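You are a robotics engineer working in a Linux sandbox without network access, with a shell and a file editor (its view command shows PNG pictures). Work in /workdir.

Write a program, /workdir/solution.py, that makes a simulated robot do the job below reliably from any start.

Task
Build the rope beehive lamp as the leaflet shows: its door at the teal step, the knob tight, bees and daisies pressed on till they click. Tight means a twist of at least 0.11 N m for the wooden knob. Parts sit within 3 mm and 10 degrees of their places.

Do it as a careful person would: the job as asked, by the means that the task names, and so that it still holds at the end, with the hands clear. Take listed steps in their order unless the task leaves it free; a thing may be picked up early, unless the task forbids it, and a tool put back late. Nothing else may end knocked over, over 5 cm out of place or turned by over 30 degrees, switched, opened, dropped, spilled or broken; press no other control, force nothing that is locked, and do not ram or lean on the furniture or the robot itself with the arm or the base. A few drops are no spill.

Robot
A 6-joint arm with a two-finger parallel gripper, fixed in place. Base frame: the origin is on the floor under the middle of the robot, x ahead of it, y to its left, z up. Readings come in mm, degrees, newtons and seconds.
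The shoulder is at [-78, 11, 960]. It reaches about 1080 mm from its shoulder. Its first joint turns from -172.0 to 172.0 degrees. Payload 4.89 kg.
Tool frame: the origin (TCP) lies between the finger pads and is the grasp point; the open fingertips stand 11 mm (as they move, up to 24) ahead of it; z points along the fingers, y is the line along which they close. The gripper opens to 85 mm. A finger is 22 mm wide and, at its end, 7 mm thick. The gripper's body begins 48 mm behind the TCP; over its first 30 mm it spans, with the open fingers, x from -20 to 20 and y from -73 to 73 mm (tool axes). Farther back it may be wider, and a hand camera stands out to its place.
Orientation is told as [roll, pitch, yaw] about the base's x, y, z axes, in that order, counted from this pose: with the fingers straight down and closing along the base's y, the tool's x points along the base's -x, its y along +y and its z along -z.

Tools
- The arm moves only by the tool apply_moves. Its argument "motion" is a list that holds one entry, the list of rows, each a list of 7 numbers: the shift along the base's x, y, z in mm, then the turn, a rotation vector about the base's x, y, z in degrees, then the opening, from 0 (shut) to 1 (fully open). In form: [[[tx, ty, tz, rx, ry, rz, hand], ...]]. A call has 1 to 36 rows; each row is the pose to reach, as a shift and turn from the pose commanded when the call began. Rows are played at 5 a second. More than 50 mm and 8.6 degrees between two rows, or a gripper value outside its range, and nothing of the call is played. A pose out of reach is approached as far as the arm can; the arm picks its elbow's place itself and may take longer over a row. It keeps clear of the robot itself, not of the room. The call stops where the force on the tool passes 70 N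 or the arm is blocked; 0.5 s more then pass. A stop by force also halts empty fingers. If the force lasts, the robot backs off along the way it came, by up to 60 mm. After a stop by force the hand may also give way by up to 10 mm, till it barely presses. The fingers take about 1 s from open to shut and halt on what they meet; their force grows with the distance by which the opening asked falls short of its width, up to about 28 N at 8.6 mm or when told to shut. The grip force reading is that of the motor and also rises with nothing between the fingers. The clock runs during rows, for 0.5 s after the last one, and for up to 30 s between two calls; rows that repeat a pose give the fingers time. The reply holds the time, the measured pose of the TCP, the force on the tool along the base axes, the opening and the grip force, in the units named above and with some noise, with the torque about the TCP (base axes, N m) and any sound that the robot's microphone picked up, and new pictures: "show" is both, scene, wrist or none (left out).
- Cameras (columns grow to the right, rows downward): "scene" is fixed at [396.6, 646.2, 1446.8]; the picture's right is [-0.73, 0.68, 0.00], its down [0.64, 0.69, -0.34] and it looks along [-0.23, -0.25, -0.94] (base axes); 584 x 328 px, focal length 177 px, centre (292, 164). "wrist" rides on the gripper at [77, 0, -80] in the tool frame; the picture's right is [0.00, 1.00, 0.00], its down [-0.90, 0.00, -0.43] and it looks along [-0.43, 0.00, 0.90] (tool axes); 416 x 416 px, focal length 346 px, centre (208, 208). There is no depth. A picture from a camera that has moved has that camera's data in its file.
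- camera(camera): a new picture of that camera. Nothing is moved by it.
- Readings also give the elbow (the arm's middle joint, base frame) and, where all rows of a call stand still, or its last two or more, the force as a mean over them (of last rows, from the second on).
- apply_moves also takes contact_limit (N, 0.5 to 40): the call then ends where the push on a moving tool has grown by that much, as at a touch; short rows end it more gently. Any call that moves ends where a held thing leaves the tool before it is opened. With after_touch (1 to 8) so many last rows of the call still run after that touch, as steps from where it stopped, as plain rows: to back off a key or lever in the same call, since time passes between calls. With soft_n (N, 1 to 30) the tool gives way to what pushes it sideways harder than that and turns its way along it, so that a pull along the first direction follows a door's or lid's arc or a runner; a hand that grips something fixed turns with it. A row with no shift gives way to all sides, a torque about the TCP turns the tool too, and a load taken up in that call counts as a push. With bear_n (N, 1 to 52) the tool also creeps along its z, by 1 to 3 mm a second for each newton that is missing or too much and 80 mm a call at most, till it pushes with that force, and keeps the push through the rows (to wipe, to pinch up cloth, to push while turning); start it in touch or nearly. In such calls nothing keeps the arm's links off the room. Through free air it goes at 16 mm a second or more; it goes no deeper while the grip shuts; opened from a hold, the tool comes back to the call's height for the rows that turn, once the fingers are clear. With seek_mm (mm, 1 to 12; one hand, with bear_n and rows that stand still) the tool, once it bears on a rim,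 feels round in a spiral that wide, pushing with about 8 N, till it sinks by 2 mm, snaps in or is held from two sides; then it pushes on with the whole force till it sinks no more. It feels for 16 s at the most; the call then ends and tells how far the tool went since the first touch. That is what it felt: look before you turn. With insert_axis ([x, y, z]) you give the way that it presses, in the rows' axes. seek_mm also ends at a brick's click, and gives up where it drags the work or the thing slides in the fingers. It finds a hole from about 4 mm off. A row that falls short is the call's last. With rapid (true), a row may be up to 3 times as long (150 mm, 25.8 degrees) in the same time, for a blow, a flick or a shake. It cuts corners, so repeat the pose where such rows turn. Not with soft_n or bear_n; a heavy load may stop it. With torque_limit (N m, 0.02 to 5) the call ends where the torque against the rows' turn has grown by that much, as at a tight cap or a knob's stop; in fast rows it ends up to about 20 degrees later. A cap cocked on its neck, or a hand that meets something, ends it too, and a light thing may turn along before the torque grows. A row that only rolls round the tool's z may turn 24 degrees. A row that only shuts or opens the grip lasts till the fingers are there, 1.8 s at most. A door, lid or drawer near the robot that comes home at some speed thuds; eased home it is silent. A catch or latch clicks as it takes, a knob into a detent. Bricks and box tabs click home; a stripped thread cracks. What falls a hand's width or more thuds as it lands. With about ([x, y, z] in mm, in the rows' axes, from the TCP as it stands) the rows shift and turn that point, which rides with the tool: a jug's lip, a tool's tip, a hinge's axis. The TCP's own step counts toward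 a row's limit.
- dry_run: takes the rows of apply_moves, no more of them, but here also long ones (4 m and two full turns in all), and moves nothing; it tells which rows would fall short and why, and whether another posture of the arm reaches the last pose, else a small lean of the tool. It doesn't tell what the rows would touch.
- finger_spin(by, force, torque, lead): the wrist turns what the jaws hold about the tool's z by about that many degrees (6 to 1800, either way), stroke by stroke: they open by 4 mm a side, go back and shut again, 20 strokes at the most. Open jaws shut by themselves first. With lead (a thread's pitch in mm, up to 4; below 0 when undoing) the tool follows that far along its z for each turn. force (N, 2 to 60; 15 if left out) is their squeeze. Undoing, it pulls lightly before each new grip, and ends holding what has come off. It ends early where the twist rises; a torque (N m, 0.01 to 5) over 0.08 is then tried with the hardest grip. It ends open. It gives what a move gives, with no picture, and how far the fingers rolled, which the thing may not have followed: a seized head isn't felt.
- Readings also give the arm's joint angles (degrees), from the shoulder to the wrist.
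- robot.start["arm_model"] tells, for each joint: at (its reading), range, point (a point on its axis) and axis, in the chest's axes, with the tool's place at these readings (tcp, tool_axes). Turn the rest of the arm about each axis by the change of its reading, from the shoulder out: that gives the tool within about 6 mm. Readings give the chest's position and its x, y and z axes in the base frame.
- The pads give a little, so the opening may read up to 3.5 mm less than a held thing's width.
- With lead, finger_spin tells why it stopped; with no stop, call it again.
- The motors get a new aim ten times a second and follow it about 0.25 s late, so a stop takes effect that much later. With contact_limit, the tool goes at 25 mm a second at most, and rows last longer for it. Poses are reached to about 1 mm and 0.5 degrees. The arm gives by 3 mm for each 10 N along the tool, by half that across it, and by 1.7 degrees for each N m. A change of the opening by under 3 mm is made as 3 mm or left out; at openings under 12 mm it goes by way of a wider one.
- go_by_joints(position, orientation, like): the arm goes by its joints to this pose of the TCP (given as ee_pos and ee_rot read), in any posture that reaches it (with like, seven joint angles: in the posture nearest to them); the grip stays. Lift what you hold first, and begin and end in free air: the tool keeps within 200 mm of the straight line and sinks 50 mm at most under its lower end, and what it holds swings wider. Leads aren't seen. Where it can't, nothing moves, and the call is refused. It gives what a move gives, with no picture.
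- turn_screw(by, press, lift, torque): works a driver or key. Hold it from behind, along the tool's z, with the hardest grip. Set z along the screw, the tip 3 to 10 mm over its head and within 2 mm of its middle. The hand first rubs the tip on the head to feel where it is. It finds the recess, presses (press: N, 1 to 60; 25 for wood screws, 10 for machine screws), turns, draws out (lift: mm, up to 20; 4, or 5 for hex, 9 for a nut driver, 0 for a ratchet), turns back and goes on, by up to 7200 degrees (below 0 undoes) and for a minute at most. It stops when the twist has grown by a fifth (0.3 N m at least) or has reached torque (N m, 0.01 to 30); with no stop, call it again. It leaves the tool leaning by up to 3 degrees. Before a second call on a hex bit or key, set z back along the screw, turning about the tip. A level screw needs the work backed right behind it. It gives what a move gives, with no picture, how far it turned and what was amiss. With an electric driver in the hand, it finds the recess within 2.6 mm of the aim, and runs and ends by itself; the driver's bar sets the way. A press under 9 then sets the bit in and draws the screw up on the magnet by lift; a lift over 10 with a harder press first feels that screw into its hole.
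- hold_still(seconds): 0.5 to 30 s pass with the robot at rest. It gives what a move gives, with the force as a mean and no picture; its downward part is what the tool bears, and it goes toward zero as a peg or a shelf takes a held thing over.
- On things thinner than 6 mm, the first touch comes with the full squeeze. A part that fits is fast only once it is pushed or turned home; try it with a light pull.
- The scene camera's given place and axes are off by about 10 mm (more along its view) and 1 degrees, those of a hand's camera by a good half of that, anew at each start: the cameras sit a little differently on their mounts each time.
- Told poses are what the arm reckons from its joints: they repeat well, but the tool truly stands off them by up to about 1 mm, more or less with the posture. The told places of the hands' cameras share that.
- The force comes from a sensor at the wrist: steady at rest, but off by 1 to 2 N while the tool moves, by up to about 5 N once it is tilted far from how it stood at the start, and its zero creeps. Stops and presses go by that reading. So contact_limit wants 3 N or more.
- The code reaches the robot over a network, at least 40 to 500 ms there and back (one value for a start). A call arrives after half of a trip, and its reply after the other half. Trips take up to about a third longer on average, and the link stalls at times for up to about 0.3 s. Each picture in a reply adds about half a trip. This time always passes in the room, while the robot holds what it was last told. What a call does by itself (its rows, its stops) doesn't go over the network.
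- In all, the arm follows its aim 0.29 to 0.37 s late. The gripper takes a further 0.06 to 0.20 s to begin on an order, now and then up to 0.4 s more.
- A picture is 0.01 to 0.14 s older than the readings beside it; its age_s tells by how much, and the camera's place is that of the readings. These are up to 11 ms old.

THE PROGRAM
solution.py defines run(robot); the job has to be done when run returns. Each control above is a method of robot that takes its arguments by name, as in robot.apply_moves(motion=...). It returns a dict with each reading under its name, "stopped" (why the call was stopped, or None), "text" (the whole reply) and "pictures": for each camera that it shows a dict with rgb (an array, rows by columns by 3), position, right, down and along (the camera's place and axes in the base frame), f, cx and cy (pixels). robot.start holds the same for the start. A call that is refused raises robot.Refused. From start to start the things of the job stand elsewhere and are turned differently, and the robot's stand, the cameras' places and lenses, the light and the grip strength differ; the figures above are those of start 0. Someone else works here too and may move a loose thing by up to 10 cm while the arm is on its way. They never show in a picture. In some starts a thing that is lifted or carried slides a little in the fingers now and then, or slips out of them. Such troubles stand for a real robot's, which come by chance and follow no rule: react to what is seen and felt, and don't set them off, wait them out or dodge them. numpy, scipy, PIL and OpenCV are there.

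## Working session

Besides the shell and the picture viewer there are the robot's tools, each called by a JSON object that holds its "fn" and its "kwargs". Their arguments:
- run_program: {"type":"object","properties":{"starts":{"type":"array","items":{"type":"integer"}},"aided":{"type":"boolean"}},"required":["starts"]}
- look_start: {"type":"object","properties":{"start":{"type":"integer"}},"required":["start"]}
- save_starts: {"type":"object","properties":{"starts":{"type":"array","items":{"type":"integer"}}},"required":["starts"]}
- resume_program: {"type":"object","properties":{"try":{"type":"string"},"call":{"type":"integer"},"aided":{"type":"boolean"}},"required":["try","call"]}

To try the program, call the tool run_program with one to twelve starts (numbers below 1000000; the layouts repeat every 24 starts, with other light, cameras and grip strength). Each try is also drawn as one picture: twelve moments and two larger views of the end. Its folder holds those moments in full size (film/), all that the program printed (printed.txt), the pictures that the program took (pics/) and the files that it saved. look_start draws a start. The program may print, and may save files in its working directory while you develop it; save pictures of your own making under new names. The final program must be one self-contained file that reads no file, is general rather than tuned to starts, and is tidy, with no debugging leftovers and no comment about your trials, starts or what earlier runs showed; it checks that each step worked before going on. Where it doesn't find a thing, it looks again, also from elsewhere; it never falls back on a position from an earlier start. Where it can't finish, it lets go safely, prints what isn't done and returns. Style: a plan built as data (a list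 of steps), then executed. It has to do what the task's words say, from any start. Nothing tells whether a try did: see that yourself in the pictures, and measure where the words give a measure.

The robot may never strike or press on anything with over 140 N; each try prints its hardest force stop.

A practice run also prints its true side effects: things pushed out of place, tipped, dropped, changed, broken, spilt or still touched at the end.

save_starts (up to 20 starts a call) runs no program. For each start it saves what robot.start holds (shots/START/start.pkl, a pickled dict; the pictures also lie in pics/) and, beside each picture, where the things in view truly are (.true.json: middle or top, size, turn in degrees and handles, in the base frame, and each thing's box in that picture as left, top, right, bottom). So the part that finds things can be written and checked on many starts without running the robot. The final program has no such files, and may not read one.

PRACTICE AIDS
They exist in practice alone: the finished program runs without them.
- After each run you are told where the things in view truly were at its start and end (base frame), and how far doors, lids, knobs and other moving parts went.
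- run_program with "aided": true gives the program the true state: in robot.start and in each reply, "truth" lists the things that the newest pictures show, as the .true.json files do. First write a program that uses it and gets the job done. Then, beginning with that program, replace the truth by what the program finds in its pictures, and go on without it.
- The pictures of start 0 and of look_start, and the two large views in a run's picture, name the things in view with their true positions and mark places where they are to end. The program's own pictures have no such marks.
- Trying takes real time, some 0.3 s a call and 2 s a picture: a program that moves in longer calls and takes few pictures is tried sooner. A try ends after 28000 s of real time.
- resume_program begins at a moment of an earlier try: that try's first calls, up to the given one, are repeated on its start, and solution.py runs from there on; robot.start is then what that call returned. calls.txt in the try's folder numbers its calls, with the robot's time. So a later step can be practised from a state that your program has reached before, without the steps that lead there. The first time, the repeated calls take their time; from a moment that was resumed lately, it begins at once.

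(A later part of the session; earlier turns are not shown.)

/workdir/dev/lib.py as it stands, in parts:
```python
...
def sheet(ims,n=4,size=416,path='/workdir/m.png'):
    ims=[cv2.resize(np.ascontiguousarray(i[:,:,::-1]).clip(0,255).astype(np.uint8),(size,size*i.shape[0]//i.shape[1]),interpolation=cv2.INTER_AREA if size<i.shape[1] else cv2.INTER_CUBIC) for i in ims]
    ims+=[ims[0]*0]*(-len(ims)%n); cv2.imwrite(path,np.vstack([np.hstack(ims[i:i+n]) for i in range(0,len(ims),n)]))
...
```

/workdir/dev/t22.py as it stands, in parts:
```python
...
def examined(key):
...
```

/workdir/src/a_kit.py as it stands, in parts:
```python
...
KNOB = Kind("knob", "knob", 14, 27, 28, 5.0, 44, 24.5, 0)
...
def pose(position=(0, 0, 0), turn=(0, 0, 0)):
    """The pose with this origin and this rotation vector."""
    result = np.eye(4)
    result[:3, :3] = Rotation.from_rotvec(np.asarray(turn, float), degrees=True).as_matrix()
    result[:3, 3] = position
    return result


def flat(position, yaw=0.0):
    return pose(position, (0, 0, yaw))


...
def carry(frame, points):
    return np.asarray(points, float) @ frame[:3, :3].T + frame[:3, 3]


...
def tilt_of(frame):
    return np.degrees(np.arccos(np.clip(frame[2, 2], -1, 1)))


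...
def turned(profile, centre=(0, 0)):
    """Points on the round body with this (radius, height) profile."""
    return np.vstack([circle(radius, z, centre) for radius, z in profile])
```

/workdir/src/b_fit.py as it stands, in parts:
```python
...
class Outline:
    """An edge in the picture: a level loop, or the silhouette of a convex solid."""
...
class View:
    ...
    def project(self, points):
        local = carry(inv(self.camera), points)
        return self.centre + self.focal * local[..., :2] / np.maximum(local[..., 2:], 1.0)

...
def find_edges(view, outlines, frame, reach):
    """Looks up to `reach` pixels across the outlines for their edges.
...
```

```bash
cd /workdir; sed -n 400,800p src/e_job.py
```

```text
        margin = np.clip(clearance(carry(goal, points), pillars) - 2, 6, 12)
        pillars = np.vstack([pillars, (0, 0, np.inf, self.table + CARRY_HEIGHT - margin)])
        levels = np.array([tool[2, 3] + lift_needed(carry(tool, points), pillars, margin) for tool in route])
        levels[[0, -1]] = np.maximum(levels[[0, -1]], (start[2, 3], goal[2, 3]))
        rows = np.arange(len(route))
        levels = (levels - 20 * np.maximum(abs(rows - rows[:, None]) - 1, 0)).max(1)
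        _say('  carry', start[:3, 3], goal[:3, 3], '%.0f' % margin, (levels - self.table).round().astype(int).tolist())
        arm.move(*[arm.within_reach(raised(tool, level - tool[2, 3]), 3) for tool, level in zip(route, levels)], goal)

    def put_down(self):
        """Sets the held part down on a free spot; gives the spot."""
        arm, pillars = self.arm, self.pillars()
        landing, lean = landing_of(self.held)
        spots = self.on_ground(grid(np.r_[self.base[:2, 3], self.table], 600, 15))
        merits = (np.minimum(beside(spots, pillars).min(1) - self.held.kind.radius, 35)
                  - 0.03 * apart(spots, arm.aim[:3, 3]))
        points = arm.hand_points(self.held.gape)
        choices = []
        for index in peaks(spots, merits, -np.inf, 30, 10):
            for yaw in ANY_WAY:
                tool = flat(spots[index], yaw) @ landing
                cost = self.cost(tool, points, pillars) - 3 * merits[index]
                cost += 0.02 * np.linalg.norm(turn_of(tool @ inv(arm.aim)))
                if lean < -20:
                    # A leaning hand keeps its wrist to one side, away from the lamp, the leaflet and the table.
                    wrist = arm.wrist(tool)
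                    cost += 100 * abs(tool[:3, 2] @ towards(self.outward(wrist))) + 1000 * (self.past_base(wrist) > 0)
                    cost += 5 * max(0, 230 - apart(wrist, self.base[:3, 3]))
                choices.append((cost, tool, spots[index]))
        cost, tool, spot = min(choices, key=lambda choice: choice[0])
        _say('put', spot, 'cost %.0f lean %.0f room %.0f' % (cost, lean, beside(spot, pillars).min() - self.held.kind.radius))
        erect = raised(tool, 25) @ pose(turn=(0, lean, 0))
        self.carry_to(raised(erect, 15 * (lean != 0)))
        arm.move(raised(tool, 20))
        arm.feel(raised(tool, -8), 3.5, 2)
        _say('  down', (arm.tool - tool)[:3, 3], arm.force, arm.reply['joint angles'])
        arm.move(raised(arm.aim, 1))
        self.let_go()
        arm.move(arm.aim @ pose((0, 0, -35)), raised(erect, 50))
        return spot

    def relocate(self, part):
        """Takes a part however it lies and sets it on a free spot, upright or nearer to that. Gives the spot."""
        arm, kind = self.arm, part.kind
        self.loose = [other for other in self.loose if other is not part]
        ways = [way for way in ways_to_lift(part) if tilt_of(way[0]) > 135]
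        pillars = self.fine_pillars(part.frame[:3, 3])
        costs = [self.cost(tool, arm.hand_points(gape), pillars) + drawback + 0.5 * (180 - tilt_of(tool))
                 for tool, _, gape, drawback in ways]
        if not ways or min(costs) == np.inf:
            raise Trouble(f"the {kind.name} is out of reach")
        tool, width, gape, _ = ways[np.argmin(costs)]
        _say('relocate', kind.name, 'cost %.0f' % min(costs), width, '%.0f' % _, tool[:3, 3], tool[:3, 2])
        self.travel(tool @ pose((0, 0, -40)))
        arm.set_opening(gape)
        arm.move(tool @ pose((0, 0, -40)))
        self.close_on(tool, kind.name, width, width - (2.5 if kind is LIGHT else 4.5))
        if arm.feel(raised(arm.aim, 6), 6, 2):
            raise Trouble(f"the {kind.name} is caught")
        self.held = Grip(kind, inv(tool) @ part.frame, gape)
        return self.put_down()

    def retrieve(self, kind, near):
        """Finds a part that went astray near a place, and sees to it that it stands on the table."""
        self.loose = [part for part in self.loose if part.kind is not kind or apart(part.frame[:3, 3], near) > 25]
        for _ in range(5):
            part = self.hunt(kind, np.r_[near[:2], self.table])
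            if part is None:
                return
            heights = carry(part.frame, circle(kind.radius))[:, 2] - self.table
            if tilt_of(part.frame) < 20 and heights.mean() < 4 and heights.max() < 8:
                return self.loose.append(Part(kind, flat(np.r_[part.frame[:2, 3], self.table], yaw_of(part.frame))))
            near = self.relocate(part)
        raise Trouble(f"the {kind.name} does not stand up")


# ---------------------------------------------------------------- building the lamp

SEARCH = [(0, 0), (1.3, 0), (-1.3, 0), (0, 1.3), (0, -1.3), (2.6, 0), (-2.6, 0), (4, 0), (-4, 0)]     # tool x, y
CRAMPED = 90.0              # the cost of a grasp beyond which the part is first moved to a free spot
ATTEMPTS = 5


def entry_of(step):
    """How far over its seat a part first meets the socket, pin or post."""
    if step.seat[:2] == (0, 0):
        return STUD_HEIGHT - step.seat[2]
    return SOCKET_DEPTH if step.kind is LIGHT else PIN_HEIGHT


def slide_of(step):
    """How far over its seat a coil must be let go, because the post would meet the gripper's palm."""
    if step.kind.family != "coil":
        return 0.0
    return max(0.0, STUD_HEIGHT + 3 - PALM_DEPTH - grasp_of(step.kind, 0, 0)[2, 3] - step.seat[2])


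def ways_to_fit(step):
    """The ways to hold a step's part: (lean, heading in its frame, headings allowed in the base's frame)."""
    kind = step.kind
    if kind is LIGHT:
        inward = bearing(-np.array(step.seat))
        return [(10, heading, inward + np.arange(-30, 31, 10)) for heading in ANY_WAY]
    if kind is KNOB:
        return [(0, heading, ANY_WAY) for heading in ANY_WAY]
    return [(lean, heading, heading + np.arange(kind.symmetry) * 360 / kind.symmetry)
            for heading in grasp_headings(kind) for lean in (0, 8, -8)]


class Builder(Handler):
    """Carries out the plan's steps."""

    def choose_grasp(self, step, part):
        """The cheapest way to grip a part and fit it: (its cost, cost of the grip alone, grasp, heading)."""
        kind = step.kind
        round_table, round_lamp = self.pillars(part), self.pillars(post=step.seat[:2] != (0, 0))
        open_hand, shut_hand = self.arm.hand_points(kind.gape), self.arm.hand_points(kind.width + 8)
        seat = raised(self.seat(step), slide_of(step))
        best, fitting = (np.inf, np.inf, None, None), {}
        for lean, heading, choices in ways_to_fit(step):
            grasp = grasp_of(kind, heading, lean)
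            taking = self.cost(part.frame @ grasp, open_hand, round_table) + abs(lean)
            for choice in choices if taking < best[0] else ():
                key = (lean, round(choice) % 360)
                if key not in fitting:
                    outward = bearing(step.seat) - choice if any(step.seat[:2]) else 180
                    fitting[key] = (self.cost(seat @ grasp_of(kind, choice, lean), shut_hand, round_lamp)
                                    + 0.1 * abs(wrap(outward - 180)))
                if taking + fitting[key] < best[0]:
                    best = (taking + fitting[key], taking, grasp, choice)
        return best

    def spot(self, step):
        """Goes over the handiest loose part for this step and finds it afresh."""
        for _ in range(6):
            if all(part.kind is not step.kind for part in self.loose):
                self.survey([step.kind])
            parts = [part for part in self.loose if part.kind is step.kind]
            if not parts:
                break
            part = min(parts, key=lambda part: self.choose_grasp(step, part)[0]
                       + 0.02 * gap(part.frame, self.seat(step)))
            self.hover(part.frame[:3, 3] - 30 * towards(self.outward(part.frame[:3, 3])))
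            for other in self.scan():
                if other.kind is step.kind and gap(other.frame, part.frame) < 25:
                    return other
            self.loose = [other for other in self.loose if other is not part]
        raise Trouble(f"no {step.kind.name} is to be seen")

    def take(self, step):
        """Finds a part for this step and grips it."""
        kind, arm = step.kind, self.arm
        part = self.spot(step)
        _, cost, grasp, heading = self.choose_grasp(step, part)
        if cost > CRAMPED:
            self.retrieve(kind, self.relocate(part))
            part = self.spot(step)
            _, cost, grasp, heading = self.choose_grasp(step, part)
        if grasp is None:
            raise Trouble(f"the {kind.name} is out of reach")
        _say('take', step.name, part.frame[:3, 3], '%.0f' % yaw_of(part.frame), 'cost %.1f' % cost, 'lean %.0f' % (180 - tilt_of(grasp)), heading)
        self.travel(part.frame @ grasp)
        arm.set_opening(kind.gape)
        arm.move(raised(part.frame @ grasp, kind.height + 10))
        frame, share = fit(arm.look(), OUTLINES[kind.family], part.frame)
        _say('  refit', (inv(part.frame) @ frame)[:3, 3], '%.2f' % yaw_of(inv(part.frame) @ frame), '%.2f' % share)
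        if share < 0.55:
            raise Trouble(f"the {kind.name} is not where it was")
        part.frame = flat(frame[:3, 3], yaw_of(frame if kind.symmetry else part.frame))
        self.close_on(part.frame @ grasp, kind.name, kind.width, kind.squeeze)
        view = arm.look()
        centred = pose(-arm.tool[:3, 1] * (inv(arm.tool) @ part.frame)[1, 3]) @ part.frame
        frame, share = fit(view, close_outlines(kind), centred, (1, 0.5, 0.01, 0.01, 0.01, 10), (5, 3, 2))
        _say('  gripped', (inv(arm.tool) @ part.frame)[:3, 3], (inv(arm.tool) @ frame)[:3, 3], '%.2f' % yaw_of(inv(part.frame) @ frame), '%.2f' % share)
        if share < 0.3:
            raise Trouble(f"the fingers missed the {kind.name}")
        self.loose.remove(part)
        frame = flat(frame[:3, 3], yaw_of(frame if kind.symmetry else part.frame))
        spare = heading - yaw_of(grasp @ inv(hand((0, 0, 0), 0)))
        self.held = Grip(kind, inv(arm.tool) @ frame @ flat((0, 0, 0), -spare), kind.gape)
        self.held.seen = self.in_hand(view)[0]

    def over_seat(self, step, height, offset=(0, 0)):
        """The tool pose that puts the held part this high over its seat."""
        return pose((*offset, height)) @ self.seat(step) @ inv(self.held.frame)

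    def height_over_seat(self, step):
        return (inv(self.seat(step)) @ self.arm.tool @ self.held.frame)[2, 3]

    def in_hand(self, view):
        """The held part's pose in the tool's frame by this picture, and the share that confirms it."""
        held = self.held
        before = held.frame if held.seen is None else held.seen
        slack = (5, 5, 5, 5, 5, 8 if held.kind.symmetry else 0.01)
        frame, share = fit(view, close_outlines(held.kind), view.tool @ before, slack, (12, 8, 5, 3, 2, 2))
        return inv(view.tool) @ frame, share

    def sight(self):
        """Measures the held part and the base in one picture; tells whether the base is where expected."""
        held, kind, view = self.held, self.held.kind, self.arm.look()
        seen, share = self.in_hand(view)
        slide = seen @ inv(held.seen)
        _say('  held', (seen - held.seen)[:3, 3], turn_of(slide), '%.2f' % share, self.arm.opening)
        _note(held=held.frame, seen=held.seen, kind=kind.name)
        if share < 0.45:
            raise Trouble(f"the {kind.name} has shifted in the fingers")
        now, before = (view.project(carry(view.tool @ frame, (0, 0, kind.height / 2))) for frame in (seen, held.seen))
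        _say('    shift %.1f px' % apart(now, before))
        if apart(now, before) > 2.5 or np.linalg.norm(turn_of(slide)) > 5:
            held.frame, held.seen = slide @ held.frame, seen
        frame = view.tool @ held.frame
        if kind.family == "coil":
            rope = turned([(ROPE_RADIUS + 2, 2), (ROPE_RADIUS + 2, 14)], (kind.radius - ROPE_RADIUS, 0))
            for angle in ANY_WAY:
                view.hide(carry(frame @ flat((0, 0, 0), angle), rope))
            for half in ((kind.radius, 6), (12, 12)):
                view.hide(carry(frame, np.vstack([oblong(*half, z) for z in (0, COIL_HEIGHT)])))
        else:
            view.hide(carry(frame, body_of(kind)))
        return self.track_base(view, self.base)

    def line_up(self, step):
        """Brings the held part over its seat, following the base if that has been moved."""
        for _ in range(3):
            self.carry_to(self.over_seat(step, entry_of(step) + 12))
            if self.sight():
                return
            self.refind_base()
        raise Trouble("the base is not where it was")

    def touch_down(self, step, offset=(0, 0)):
        """Lowers the held part till it bears on something; gives its height over the seat."""
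        arm, entry, floor = self.arm, entry_of(step), slide_of(step)
        offset = arm.aim[:2, :2] @ offset
        if self.height_over_seat(step) < entry + 2:
            arm.move(raised(arm.aim, entry + 3 - self.height_over_seat(step)), pace=10)
        arm.move(self.over_seat(step, entry + 3, offset))
        if entry - floor < 25 or not arm.feel(self.over_seat(step, floor + 5, offset), 5, 3):
            arm.feel(self.over_seat(step, floor or -2.5, offset), 4, 1)
        _say('  lower', offset, (inv(self.seat(step)) @ arm.tool @ self.held.frame)[:3, 3], arm.force)
        return self.height_over_seat(step)

    def set_in(self, step):
        """Lowers a part into its socket or down the post, feeling for the way in."""
        for offset in SEARCH:
            if self.touch_down(step, offset) < slide_of(step) + 2.8:
                return self.let_go()
        raise Trouble(f"the {step.kind.name} does not go onto its seat")

    def press_on(self, step):
        """Finds the pin with the part's hole and presses till it clicks."""
        arm = self.arm
        arm.set_opening(0)
        arm.sounds = ""
        for _ in range(3):
            if self.touch_down(step) > 2.5:
                arm.play([arm.aim] * 5, bear_n=14, seek_mm=3.5)
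                _say('  seek', (inv(self.seat(step)) @ arm.tool @ self.held.frame)[:3, 3], arm.force, arm.sounds)
            for _ in range(8):
                if "snap" in arm.sounds or not -3 < self.height_over_seat(step) < 4.5:
                    break
                arm.play([raised(arm.aim, -1.5)] * 3)
                _say('  press', '%.2f' % self.height_over_seat(step), arm.force, arm.sounds)
            if "snap" in arm.sounds:
                return self.let_go()
            arm.move(raised(arm.aim, entry_of(step) + 12 - self.height_over_seat(step)), pace=5)
            self.line_up(step)
        raise Trouble(f"the {step.kind.name} does not click")

    def screw_on(self, step):
        """Starts the knob on its thread, runs it down and tightens it."""
        arm = self.arm
        arm.set_opening(0)
        for offset in SEARCH:
            if self.touch_down(step, offset) < entry_of(step) + 1.5:
                arm.play([arm.aim @ pose(turn=(0, 0, angle)) for angle in (0, 0, 5, 10, 15, 20)], bear_n=5)
                self.held.frame = self.held.frame @ flat((0, 0, 0), 20)
                if arm.feel(raised(arm.aim, 5), 3.5, 1):
                    break
        else:
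            raise Trouble("the knob does not catch on its thread")
        _knob = self.held.frame
        self.held = None
        for _ in range(8):
            stopped = arm.spin(by=900, lead=THREAD_PITCH, torque=0.05, force=20)["stopped"]
            _say('  spin', (inv(self.base) @ arm.tool @ _knob)[:3, 3], stopped)
            if stopped and self.tighten():
                return
        raise Trouble("the knob does not come tight")

    def tighten(self):
        """Turns the knob on in small steps; tells whether the twist rose well past the one called for."""
        arm = self.arm
        arm.move(arm.aim @ pose(turn=(0, 0, -40)))
        zero = arm.twist()
        arm.set_opening(0)
        tight = False
        for stroke in range(24):
            arm.play([raised(arm.aim, -2.5 if stroke == 12 else 0) @ pose(turn=(0, 0, 3))] * 3)
            _say('  twist', arm.reply['wrist_torque'][2], zero, arm.force)
            tight = arm.reply["wrist_torque"][2] - zero > 1.5 * KNOB_TORQUE and arm.twist() - zero > 1.4 * KNOB_TORQUE
            if tight:
                break
        arm.set_opening(KNOB.gape)
        return tight

    def sits(self, step, frame):
        """Whether a part with this pose is in the step's seat."""
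        miss = inv(self.seat(step)) @ frame
        turn = wrap(yaw_of(miss), 360 / step.kind.symmetry) if step.kind.symmetry else 0
        return np.hypot(*miss[:2, 3]) < 3 and -6 < miss[2, 3] < 3 and max(tilt_of(miss), abs(turn)) < 10

    def look_at_seat(self, step):
        """Finds the step's part in or over its seat, by a picture from here or else by closer study; or gives None."""
        view, seat, top = self.arm.look(), self.seat(step), step.seat[2] + step.kind.height + 3
        if step.kind.family == "coil" and top < POST_HEIGHT:
            view.hide(carry(self.base, np.vstack([oblong(5, 5, z) for z in (top, POST_HEIGHT)])))
        frame, share = fit(view, OUTLINES[step.kind.family], seat, (0.5, 0.5, 10, 1, 1, 10))
        _say('  inspect', (inv(self.seat(step)) @ frame)[:3, 3], turn_of(inv(self.seat(step)) @ frame), '%.2f' % share)
        if share > 0.5 and self.sits(step, frame):
            return Part(step.kind, frame)
        self.refind_base()
        parts = [self.examine(step.kind, raised(self.seat(step), height)[:3, 3])
                 for height in np.arange(0, entry_of(step) + 20, 80)]
        return max(filter(None, parts), key=lambda part: part.merit, default=None)

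    def inspect(self, step):
        """Draws the hand away and checks that the part sits in its place."""
        arm, kind = self.arm, step.kind
        arm.move(raised(arm.aim, max(kind.height, entry_of(step) - slide_of(step)) + 12))
        part = self.look_at_seat(step)
        if part is None or not self.sits(step, part.frame):
            self.hover(self.seat(step)[:3, 3])
            raise Trouble(f"the {kind.name} is not in its seat")

    def withdraw(self):
        """Sets down what the fingers still hold and raises the hand; gives the place that it left."""
        arm = self.arm
        place = arm.tool[:3, 3]
        try:
            if self.held is not None and not arm.dropped:
                place = self.put_down()
        finally:
            self.held = None
            arm.set_opening(max(arm.opening + 9, 26))
            arm.move(arm.aim @ pose((0, 0, -25)), self.overhead(arm.aim))
        return place

    def recover(self, step):
        """Finds the step's part again after trouble; tells whether it has come to its seat nevertheless."""
        place = self.withdraw()
        self.refind_base()
        seat = self.seat(step)[:3, 3]
        if apart(place, seat) < 25:
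            self.hover(seat)
            part = self.look_at_seat(step)
            if part and step.action == "set_in" and self.sits(step, part.frame):
                return True
            if part and part.frame[2, 3] > seat[2] - 4:
                place = self.relocate(part)
        self.retrieve(step.kind, place)
        return False

    def complete(self, step):
        """Performs a step; after trouble it retrieves the part and begins anew."""
        for attempt in range(ATTEMPTS):
            try:
                if not (attempt and self.recover(step)):
                    self.take(step)
                    self.line_up(step)
                    getattr(self, step.action)(step)
                    self.inspect(step)
                return self.done.append(step)
            except Trouble as trouble:
                _say('TROUBLE', step.name, trouble)
                print(f"{step.name}: {trouble}")
        raise Trouble(f"the {step.name} could not be fitted")


def run(robot):
    builder = Builder(robot)
    try:
        builder.take_stock([step.kind for step in PLAN])
        for step in PLAN:
            builder.complete(step)
        builder.travel(next(builder.survey_poses()), SURVEY_HEIGHT)
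        print("The lamp is built.")
    except Trouble as trouble:
        print(f"Stopped: {trouble}. Not done:", ", ".join(step.name for step in PLAN if step not in builder.done))
        if builder.table is not None:
            with suppress(Trouble):
                builder.withdraw()
```

```bash
cd /workdir; cat dev/rec.py dev/x6.py dev/d1.py dev/sum.py dev/rc.sh dev/show.py dev/lib.py dev/t22.py; ls runs; df -h . | tail -1; nproc
```

```text
# ---- development only: recorder
import pickle as _pk
_LOG = []; _IMS = []
def _slim(r):
    r = dict(r)
    if r.get('pictures'):
        r['pictures'] = {c: dict(p, rgb=(_IMS.append(np.asarray(p['rgb'], np.uint8)), len(_IMS) - 1)[1]) for c, p in r['pictures'].items()}
    return r
class _Rec:
    def __init__(s, r):
        s._r = r; s.start = r.start; s.Refused = r.Refused; _LOG.append(('start', {}, _slim(r.start)))
    def __getattr__(s, n):
        def f(**k):
            r = getattr(s._r, n)(**k); _LOG.append((n, k, _slim(r))); return r
        return f
def _say(*a):
    _LOG.append(('say', {}, ' '.join(str(x) for x in a)))
def _note(**k):
    _LOG.append(('note', {}, k))
_run = run
def run(robot):
    np.set_printoptions(precision=2, suppress=True, linewidth=160)
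    try:
        _run(_Rec(robot))
    finally:
        _pk.dump(_LOG, open('log.pkl', 'wb'))
        for i in range(0, len(_IMS), 60):
            _pk.dump(_IMS[i:i + 60], open('ims_%02d.pkl' % (i // 60), 'wb'))
# drill of the recovery: the hand itself lets a part go somewhere on its normal way, then the normal recovery has to deal with it
def _truth(kind, robot):
    r = robot.camera(camera='scene')
    return [(np.array(t['centre']), t.get('tilt')) for t in r.get('truth', []) if t['name'].split()[-1] == kind.name.split()[-1] and (kind.family != 'coil' or t['name'].split()[0] == kind.name.split()[0])]
def _spoil(self, step, how):
    arm = self.arm
    _say('SPOIL', step.name, how)
    def shift_to(to): self.carry_to(pose(to - (arm.aim @ self.held.frame)[:3, 3]) @ arm.aim)
    if how[0] == "tip":
        true = self.held.frame
        if step.kind is BEE:
            self.put_down(); part = self.spot(step)
            g = min((part.frame @ hand((0, 0, 8), h, 15) @ pose((0, 0, 3.5 - tip_reach(32))) for h in (90, 270)), key=lambda g: self.cost(g, arm.hand_points(44), self.pillars(part)))
            self.travel(g); arm.set_opening(44); arm.move(g @ pose((0, 0, -35))); self.close_on(g, 'bee', 32, 28)
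            self.loose.remove(part); true = inv(g) @ part.frame; self.held = Grip(BEE, true, 44)
        mid = carry(true, FIGURES[step.kind].middle)
        self.held.frame = pose(mid, (0, -110, 0)) @ pose(-mid) @ true
        if righting_lean(self.held.frame) > 0: self.held.frame = pose(mid, (0, 110, 0)) @ pose(-mid) @ true
        self.put_down()
    elif how[0] == "at":       # base frame: bearing, radius, height over what is below
        to = carry(self.base, how[2] * towards(how[1])); to[2] = self.table
        pts = np.vstack([arm.hand_points(arm.opening), carry(self.held.frame, body_of(self.held.kind))])
        g = pose(to - (arm.aim @ self.held.frame)[:3, 3]) @ arm.aim
        to[2] += max(lift_needed(carry(g, pts), self.pillars(), 4), 0) + how[3]
        shift_to(to); _say('   drop from', to); self.let_go()
    elif how[0] == "over":      # over the seat: offset and turn
        _line_up(self, step); arm.move(self.over_seat(step, entry_of(step) + 12, how[1]) @ pose(turn=(0, 0, how[2]))); self.let_go()
    elif how[0] == "fall":
        shift_to((arm.aim @ self.held.frame)[:3, 3] + (0, 0, how[1])); arm.move(arm.aim @ pose(turn=how[2])); self.let_go()
    arm.dropped = True
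    raise Trouble("spoiled on purpose")
_line_up = Builder.line_up
_todo = {}
def _line(self, step):
    if _todo.get(step.name):
        _spoil(self, step, _todo[step.name].pop(0))
    return _line_up(self, step)
Builder.line_up = _line
ATTEMPTS = 7
class _Done(Exception): pass
_take = Builder.take
def _take2(self, step):
    if _todo.get(step.name) == ["stop"]: raise _Done
    return _take(self, step)
Builder.take = _take2
def run(robot):
    b = Builder(robot)
    b.take_stock([step.kind for step in PLAN])
    skip, plans = _DRILLS[int(b.base[1, 3] > 300)]
    _todo.update({PLAN[i].name: list(v) for i, v in plans.items()})
    for i, step in enumerate(PLAN):
        if i in skip: continue
        try: b.complete(step)
        except _Done: print(step.name, 'retrieved', [p.frame[:3, 3] for p in b.loose if p.kind is step.kind])
        except Trouble as t:
            print('GAVE UP', t); return
_complete = Builder.complete
_DRILLS = {0: ({0, 1, 3, 9, 10, 11, 12, 13, 14}, {6: [("at", -60, 75, 5)], 7: [("over", (4, 1), 25)], 8: [("at", -120, 50, 5)]}),
           1: ({0, 1, 2, 3, 4, 5, 6, 7, 8, 14}, {9: [("at", -100, 118, 5), "stop"], 10: [("at", -70, 118, 5), "stop"], 11: [("tip",), "stop"], 12: [("tip",)], 13: [("over", (3, 2), 0)]})}
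import sys; sys.path.insert(0,'/workdir/dev')
from lib import *
import os
for d in sorted(glob.glob('/workdir/runs/'+sys.argv[1]+'*'),key=lambda d:int(d.split('start')[-1])):
    L=pickle.load(open(d+'/log.pkl','rb')); says=[r for n,k,r in L if n=='say']; step=''
    print('==',os.path.basename(d),[s for s in says if s.startswith('calib')][-1][:110])
    for s in says:
        w=s.split()
        if w[0]=='take': step=' '.join(w[1:4])
        flag = w[0] in('TROUBLE','refind','seek','draw') or (w[0]=='shift' and float(w[1])>2.5) or (w[0]=='lower' and not s.split('[')[1].replace('-','').replace(' ','').startswith('0.0.]')) or (w[0]=='base' and float(w[-1])<.75) or (w[0]=='scan' and not s.endswith('[]'))
        if flag: print('   ',step[:14],'|',(s.strip() if w[0]!='scan' else s[s.index('| lost'):])[:130])
#!/bin/sh
# the recovery lines of a run
python3 /workdir/dev/show.py $1 | awk '/SPOIL|TROUBLE/{p=1} /^take/{if(p)print; p=0} p' | grep -v '^  refind\|^  scan\|^  carry\|hunt \[\]' | cut -c1-190
import pickle,sys,glob
d=sorted(glob.glob('/workdir/runs/*'+sys.argv[1]+'*'))[-1] if len(sys.argv)>1 else sorted(glob.glob('/workdir/runs/*'))[-1]
print(d)
for n,k,r in pickle.load(open(d+'/log.pkl','rb')):
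    if n=='say': print(r)
import pickle,glob,sys,numpy as np,cv2
np.set_printoptions(precision=2,suppress=True,linewidth=160)
import types
S=types.ModuleType('S'); sys.modules['S']=S
exec(compile(''.join(open(f).read() for f in sorted(glob.glob('/workdir/src/*.py'))),'src','exec'),S.__dict__)
globals().update({k:v for k,v in S.__dict__.items() if not k.startswith('__')})
def rundir(k): return sorted(glob.glob('/workdir/runs/*'+k+'*'))[-1]
def log(k):
    L=pickle.load(open(rundir(k)+'/log.pkl','rb')); ims=[i for f in sorted(glob.glob(rundir(k)+'/ims_*.pkl')) for i in pickle.load(open(f,'rb'))]
    for n,_,r in L:
        if ims and n not in('say','note'):
            for p in (r.get('pictures') or {}).values(): p['rgb']=ims[p['rgb']]
    return L
def toolof(r): return pose(r['ee_pos'])@pose(turn=Rotation.from_euler('xyz',r['ee_rot'],degrees=True).as_rotvec(degrees=True))@hand((0,0,0),0)
def sheet(ims,n=4,size=416,path='/workdir/m.png'):
    ims=[cv2.resize(np.ascontiguousarray(i[:,:,::-1]).clip(0,255).astype(np.uint8),(size,size*i.shape[0]//i.shape[1]),interpolation=cv2.INTER_AREA if size<i.shape[1] else cv2.INTER_CUBIC) for i in ims]
    ims+=[ims[0]*0]*(-len(ims)%n); cv2.imwrite(path,np.vstack([np.hstack(ims[i:i+n]) for i in range(0,len(ims),n)]))
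def pics(L):
    out=[];last=None
    for i,(n,k,r) in enumerate(L):
        if n!='say' and 'ee_pos' in r: last=r
        if n=='camera': out.append(dict(i=i,pic=r['pictures'][k['camera']],cam=k['camera'],tool=toolof(last),opening=last['opening'],truth=r.get('truth'),after=L[i+1][2] if i+1<len(L) and L[i+1][0]=='say' else ''))
    return out
def draw(view,outlines,frame,box=None,S=4,reach=2):
    if box is None:
        c=view.project(frame[:3,3]+[0,0,10]).round().astype(int); box=(c[0]-55,c[1]-55,110)
    x,y,w=box; x=int(np.clip(x,0,view.size[0]-w)); y=int(np.clip(y,0,view.size[1]-w))
    crop=view.rgb[y:y+w,x:x+w]; im=cv2.resize((crop*min(2,230/np.percentile(crop,99))).clip(0,255).astype(np.uint8),None,fx=S,fy=S,interpolation=cv2.INTER_CUBIC)
    for o in outlines:
        for p in trace(view,o,frame)[1]: cv2.circle(im,tuple((((p-[x,y]+.5)*S-.5)*16).astype(int)),14,(255,0,0),-1,cv2.LINE_AA,4)
    return im

def told_mount(s): return inv(toolof(s))@camera_of(s['pictures']['wrist'])
KINDS = {'battery tea light': LIGHT, 'wooden daisy': DAISY, 'resin bee': BEE, 'wooden knob': KNOB, **{k.name.replace(' ', ' rope '): k for k in COILS}}
def pics(L):
    out=[];last=None
    for i,(n,k,r) in enumerate(L):
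        if n not in('say','note') and 'ee_pos' in r: last=r
        if n=='camera':
            nxt=[r2 for n2,k2,r2 in L[i+1:i+2] if n2=='say']
            out.append(dict(i=i,pic=r['pictures'][k['camera']],cam=k['camera'],tool=toolof(last),opening=last['opening'],truth=r.get('truth'),after=nxt[0] if nxt else ''))
    return out
def mount_of(L): return [r['mount'] for n,k,r in L if n=='note' and 'mount' in r][0]
import sys,time; sys.path.insert(0,'/workdir/dev')
from lib import *
from t20 import over
def examined(key):
    L=log(key); M=mount_of(L); P=pics(L); out=[]
    for j,p in enumerate(P):
        if p['after'].startswith('examine'):
            w=p['after']; name=w[8:w.index('[')].strip(); place=np.array([float(x) for x in w[w.index('[')+1:w.index(']')].split()])
            kind=[k for k in FIGURES if k.name==name][0]
            V=[bleach_base(View(q['pic'],q['tool'],M,q['opening']),[r['base'] for n,k,r in L[:p['i']] if n=='note' and 'base' in r][-1]) for q in P[j-2:j+1]]
            ts=[t for t in p['truth'] if KINDS.get(t['name']) is kind]
            out.append((kind,place,V,min(ts,key=lambda t:apart(t['centre'],place)) if ts else None,w))
    return out
def show(v,part):
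    F=FIGURES[part.kind]; mid=carry(part.frame,F.middle); c=v.project(mid).round().astype(int); w=int(max(60,part.kind.radius*2.8)); S_=300/w
    x,y=np.clip(c-w//2,0,416-w); crop=v.rgb[y:y+w,x:x+w]; im=cv2.resize((crop*min(2,235/np.percentile(crop,99.5))).clip(0,255).astype(np.uint8),(300,300),interpolation=cv2.INTER_CUBIC)
    pat=F.pattern(part.frame,v.camera[:3,3],1.5); im2=im.copy()
    for q,cl in zip(((v.project(pat.points)-[x,y]+.5)*S_-.5).round().astype(int),pat.colours): cv2.circle(im2,tuple(q),3,tuple(float(a) for a in np.clip(cl*170,0,255)),-1)
    return [im,im2]
if __name__=='__main__':
    ims=[]
    for kind,place,V,t,w in examined(sys.argv[1])[slice(*map(int,sys.argv[2:4]))]:
        part=FIGURES[kind].locate(V,grid(place,42,3))
        print(kind.name,'%.2f'%part.merit,carry(part.frame,[0,0,kind.height/2])-t['centre'] if t else None,'tilt %.0f/%d'%(tilt_of(part.frame),t['tilt'] if t else -1),'yaw %.0f/%d'%(yaw_of(part.frame),t['yaw'] if t else -1))
        for v in V[:2]: ims+=show(v,part)
    sheet(ims,4,300)
004_start0
005_start0
006_start0
007_start0
008_start0
009_start0
010_start0
011_start1
011_start2
011_start3
011_start4
012_start1
012_start2
013_start2
014_start1
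014_start2
014_start3
014_start4
014_start5
014_start6
015_start2
015_start4
016_start2
017_start0
017_start3
018_start10
018_start11
018_start12
018_start7
018_start8
018_start9
019_start11
019_start7
020_start11
020_start7
021_start11
021_start7
022_start16
023_start11
023_start7
024_start31
024_start9
/dev/vda        252G  2.3G   79G   3% /
2
```

```bash
cd /workdir; sh dev/rc.sh 024_start9 | grep -n 'examine\|relocate\|put\|SPOIL\|TROUBLE\|down' | head -50; cat dev/t20.py | head -30
```

```text
1:SPOIL narrow coil (layer 6) ('at', -100, 118, 5)
3:TROUBLE narrow coil (layer 6) spoiled on purpose
6:examine narrow coil [301.11 536.32 739.9 ] -> [304.43 535.29 760.65] tilt 38 yaw 83 sunk 0.2 merit 0.65
7:relocate narrow coil cost 22 22 0 [287.78 524.07 786.65] [ 0.51  0.34 -0.79]
9:TROUBLE narrow coil (layer 6) the fingers met something beside the narrow coil
12:examine narrow coil [299.19 534.01 739.9 ] -> [301.44 534.68 759.41] tilt 32 yaw -105 sunk -2.2 merit 0.65
13:relocate narrow coil cost 23 77 20 [298.05 532.13 772.2 ] [-0.02  0.03 -1.  ]
15:put [218.52 670.21 739.9 ] cost -74 lean 0 room 31
16:  down [-0.19  0.01  5.  ] [0.4 0.3 2.2] [58.5, 52.4, 0.0, 70.5, 97.0, 70.8, 34.1]
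18:examine narrow coil [218.41 671.51 739.9 ] -> [218.11 670.77 741.04] tilt 3 yaw 56 sunk 1.3 merit 0.81
20:SPOIL top coil (layer 7) ('at', -70, 118, 5)
22:TROUBLE top coil (layer 7) spoiled on purpose
25:examine top coil [350.89 506.95 739.9 ] -> [349.8  507.62 762.79] tilt 61 yaw -174 sunk -0.1 merit 0.77
26:relocate top coil cost 34 57 23 [347.59 500.94 778.03] [-0.03  0.01 -1.  ]
28:put [518.4  325.17 739.9 ] cost -70 lean -58 room 33
29:  down [ 0.59 -0.22  5.56] [-1.6 -0.3  6.1] [-1.8, 38.8, 0.0, 118.2, 132.2, 35.9, 60.1]
31:examine top coil [518.04 324.67 739.9 ] -> [518.48 325.16 740.69] tilt 2 yaw 60 sunk -1.0 merit 0.85
33:SPOIL knob ('tip',)
34:put [518.4  505.17 739.9 ] cost -92 lean -58 room 37
35:  down [0.31 0.2  0.96] [-1.5 -1.   6. ] [17.2, 47.6, 0.0, 96.8, 124.9, 34.4, 66.9]
36:TROUBLE knob spoiled on purpose
39:examine knob [517.15 495.77 739.9 ] -> [516.49 510.28 755.75] tilt 96 yaw 35 sunk 1.1 merit 0.87
40:relocate knob cost 53 28 43 [524.66 497.76 769.62] [-0.14  0.22 -0.97]
42:put [518.33 505.07 739.9 ] cost -95 lean -58 room 37
43:  down [ 0.06  0.06 -0.31] [-1.6 -1.   6.4] [17.2, 48.0, 0.0, 97.0, 125.7, 34.3, 67.1]
45:examine knob [518.76 499.53 739.9 ] -> [519.48 501.95 767.35] tilt 173 yaw 16 sunk 7.5 merit 0.91
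46:examine knob [374.76 598.53 739.9 ] -> [380.94 593.11 758.92] tilt 26 yaw -9 sunk -14.5 merit 0.80
47:relocate knob cost 367 28 20 [377.9  589.33 784.28] [-0.02  0.02 -1.  ]
49:TROUBLE knob the fingers met something beside the knob
52:examine knob [380.5  594.72 739.9 ] -> [377.93 594.06 760.95] tilt 24 yaw -2 sunk -17.1 merit 0.81
53:relocate knob cost 272 28 16 [376.76 587.32 788.34] [ 0.04  0.14 -0.99]
55:TROUBLE knob the fingers met something beside the knob
58:examine knob [379.34 594.7  739.9 ] -> [387.07 596.63 775.89] tilt 110 yaw -57 sunk -17.4 merit 0.78
59:relocate knob cost 346 28 73 [378.4  591.01 787.49] [ 0.04 -0.05 -1.  ]
61:TROUBLE knob the fingers met something beside the knob
64:examine knob [380.6  595.14 739.9 ] -> [386.2  597.31 777.88] tilt 117 yaw -56 sunk -18.2 merit 0.78
65:relocate knob cost 311 28 79 [378.7  590.93 788.41] [ 0.03 -0.04 -1.  ]
67:TROUBLE knob the fingers met something beside the knob
70:examine knob [381.52 595.24 739.9 ] -> [385.18 598.7  777.3 ] tilt 112 yaw -44 sunk -18.5 merit 0.78
71:relocate knob cost 320 28 74 [379.78 590.02 788.61] [-0.06  0.04 -1.  ]
73:TROUBLE knob the fingers met something beside the knob
76:examine knob [380.05 593.26 739.9 ] -> [378.63 593.35 761.22] tilt 22 yaw -2 sunk -17.7 merit 0.81
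77:relocate knob cost 239 28 16 [376.33 588.34 788.91] [ 0.06  0.08 -0.99]
79:TROUBLE knob the fingers met something beside the knob
import sys,time; sys.path.insert(0,'/workdir/dev')
from lib import *
def over(v,part):
    F=FIGURES[part.kind]; c=v.project(carry(part.frame,F.middle)).round().astype(int); w=int(max(80,part.kind.radius*3.4)); S_=240/w
    x,y=np.clip(c-w//2,0,416-w); crop=v.rgb[y:y+w,x:x+w]; im=cv2.resize((crop*min(2,235/np.percentile(crop,99.5))).clip(0,255).astype(np.uint8),(240,240),interpolation=cv2.INTER_CUBIC)
    to=lambda P: ((v.project(carry(part.frame,P))-[x,y]+.5)*S_-.5).round().astype(np.int32)
    cv2.polylines(im,[cv2.convexHull(to(F.points))],True,(255,0,0),1)
    a=to(np.array([[0,0,0],[0,0,30],[25,0,0.]])); cv2.line(im,tuple(a[0]),tuple(a[1]),(0,0,255),1); cv2.line(im,tuple(a[0]),tuple(a[2]),(0,200,0),1)
    return im
if __name__=='__main__':
  ims=[]
  for key in ('015_start2','015_start4'):
    L=log(key); M=mount_of(L)
    P=[p for p in pics(L) if p['after'].startswith('look')]
    for j in range(0,len(P),3):
        p=P[j]; name=' '.join(p['after'].split('[')[0].split()[1:])
        q=np.array([float(x) for x in p['after'].split('[')[1].strip(']').split()])
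        t=min([t for t in p['truth'] if name in t['name']],key=lambda t:np.linalg.norm(np.array(t['centre'])-q))
        V=[View(p['pic'],p['tool'],M,p['opening']) for p in P[j:j+3]]
        near=np.r_[np.array(t['centre'][:2])+(9,-12),739.5]
        for pair in ((2,0),(1,2),(0,1,2)):
            kind=KINDS[t['name']]; t0=time.time(); part=FIGURES[kind].locate([V[i] for i in pair],near)
            print(key[-1],name,pair,'%.2f'%part.merit,carry(part.frame,[0,0,kind.height/2])-t['centre'],'tilt %.0f/%d'%(np.degrees(np.arccos(part.frame[2,2])),t['tilt']),'up %.0f'%bearing(part.frame[:3,2]),'yaw %.0f/%d'%(yaw_of(part.frame),t['yaw']),'%.1fs'%(time.time()-t0))
            ims.append(over(V[pair[0]],part))
        if 0: print('   wrong kinds',[(k.name,round(float(FIGURES[k].locate(V[::-2],near).merit),2)) for k in (BEE,LIGHT,KNOB,DAISY,TOP) if k is not kind])
  sheet(ims,6,240)
```

```bash
cd /workdir; cat > dev/t23.py <<'E'
import sys; sys.path.insert(0,'/workdir/dev')
from t22 import *
E=examined('024_start9')
ims=[]
for kind,place,V,t,w in [e for e in E if e[0] is KNOB][:2]:
    print(w,t)
    for v in V:
        c=v.project(np.array(t['centre'])).round().astype(int); x,y=c-30
        crop=v.rgb[y:y+60,x:x+60]; ims.append(cv2.resize(((crop/np.percentile(crop,99)).clip(0,1)**0.7*255).astype(np.uint8),(300,300),interpolation=cv2.INTER_CUBIC))
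sheet(ims,3,300)
E
python3 dev/t23.py
```

```text
examine knob [517.15 495.77 739.9 ] -> [516.49 510.28 755.75] tilt 96 yaw 35 sunk 1.1 merit 0.87 {'name': 'wooden knob', 'centre': [524.0, 499.0, 754.0], 'size': [28.0, 28.0, 27.0], 'yaw': 32.0, 'tilt': 90, 'foot_top_z': [736.0, 771.0]}
examine knob [518.76 499.53 739.9 ] -> [519.48 501.95 767.35] tilt 173 yaw 16 sunk 7.5 merit 0.91 {'name': 'wooden knob', 'centre': [520.0, 501.0, 753.0], 'size': [28.0, 28.0, 27.0], 'yaw': 136.0, 'tilt': 0, 'foot_top_z': [740.0, 767.0]}
```

View /workdir/m.png

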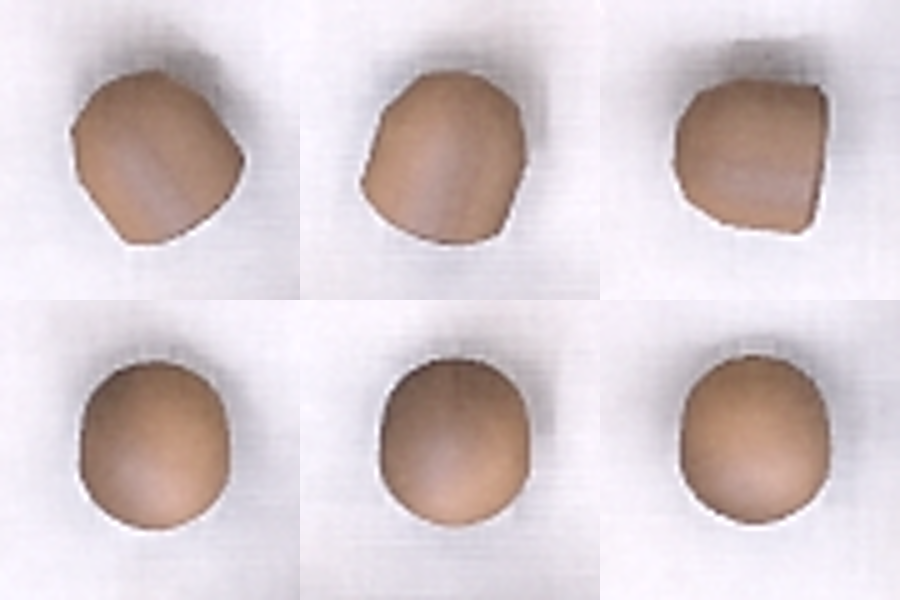

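```bash
cd /workdir; cat > dev/t24.py <<'E'
import sys; sys.path.insert(0,'/workdir/dev')
from t22 import *
E=[e for e in examined('024_start9') if e[0] is KNOB][:2]
def body(q): return turned([(q[0],0),(14,q[1]),(14,q[2]),(q[3],q[4]),(q[5],27)])
starts=[flat((524,499,754),35)@pose(turn=(96,0,0))@pose((0,0,-13.5)), flat((520,501,739.9))]
q=np.array([12.5,1.5,16.3,9.9,24.3,4.7]); F=starts
for it in range(4):
    O=[Outline(body(q),(0.2,-0.4,-0.6),80,True)]
    edges=[[find_edges(v,O,f,3 if it<2 else 2)[1] for v in e[2]] for e,f in zip(E,F)]
    def res(x):
        out=[]
        for k,(e,f) in enumerate(zip(E,F)):
            g=f@pose(x[6+5*k:9+5*k],np.r_[x[9+5*k:11+5*k]*(k==0),0])
            for v,ed in zip(e[2],edges[k]):
                h=cv2.convexHull(v.project(carry(g,body(x[:6]))).astype(np.float32))
                out+=[cv2.pointPolygonTest(h,(float(a),float(b)),True) for a,b in ed]
        return np.r_[out,0.05*(x[:6]-q)]
    r=least_squares(res,np.r_[q,np.zeros(10)],diff_step=None,x_scale=1,loss='soft_l1',f_scale=.5,jac=lambda x:np.stack([(res(x+.05*e)-res(x-.05*e))/.1 for e in np.eye(len(x))],1))
    q=r.x[:6]; F=[f@pose(r.x[6+5*k:9+5*k],np.r_[r.x[9+5*k:11+5*k]*(k==0),0]) for k,f in enumerate(F)]
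    print(q,np.sqrt(np.mean(r.fun**2)),[ (f[:3,3],tilt_of(f)) for f in F])
E
python3 dev/t24.py
```

```text
[12.26  1.79 15.74 10.05 23.68  3.59] 0.1672295442494293 [(array([517.69, 509.88, 753.66]), np.float64(90.12266042706834)), (array([519.76, 501.29, 739.63]), np.float64(0.0))]
[12.29  1.79 15.74 10.06 23.67  3.63] 0.1617601147054652 [(array([517.66, 509.87, 753.63]), np.float64(90.15195994206255)), (array([519.77, 501.28, 739.64]), np.float64(0.0))]
[12.29  1.78 15.75 10.06 23.66  3.63] 0.16238691072802183 [(array([517.66, 509.87, 753.63]), np.float64(90.12691863115802)), (array([519.76, 501.28, 739.63]), np.float64(0.0))]
[12.29  1.79 15.74 10.05 23.67  3.63] 0.16246790192463903 [(array([517.66, 509.87, 753.63]), np.float64(90.143053365905)), (array([519.76, 501.28, 739.63]), np.float64(0.0))]
```

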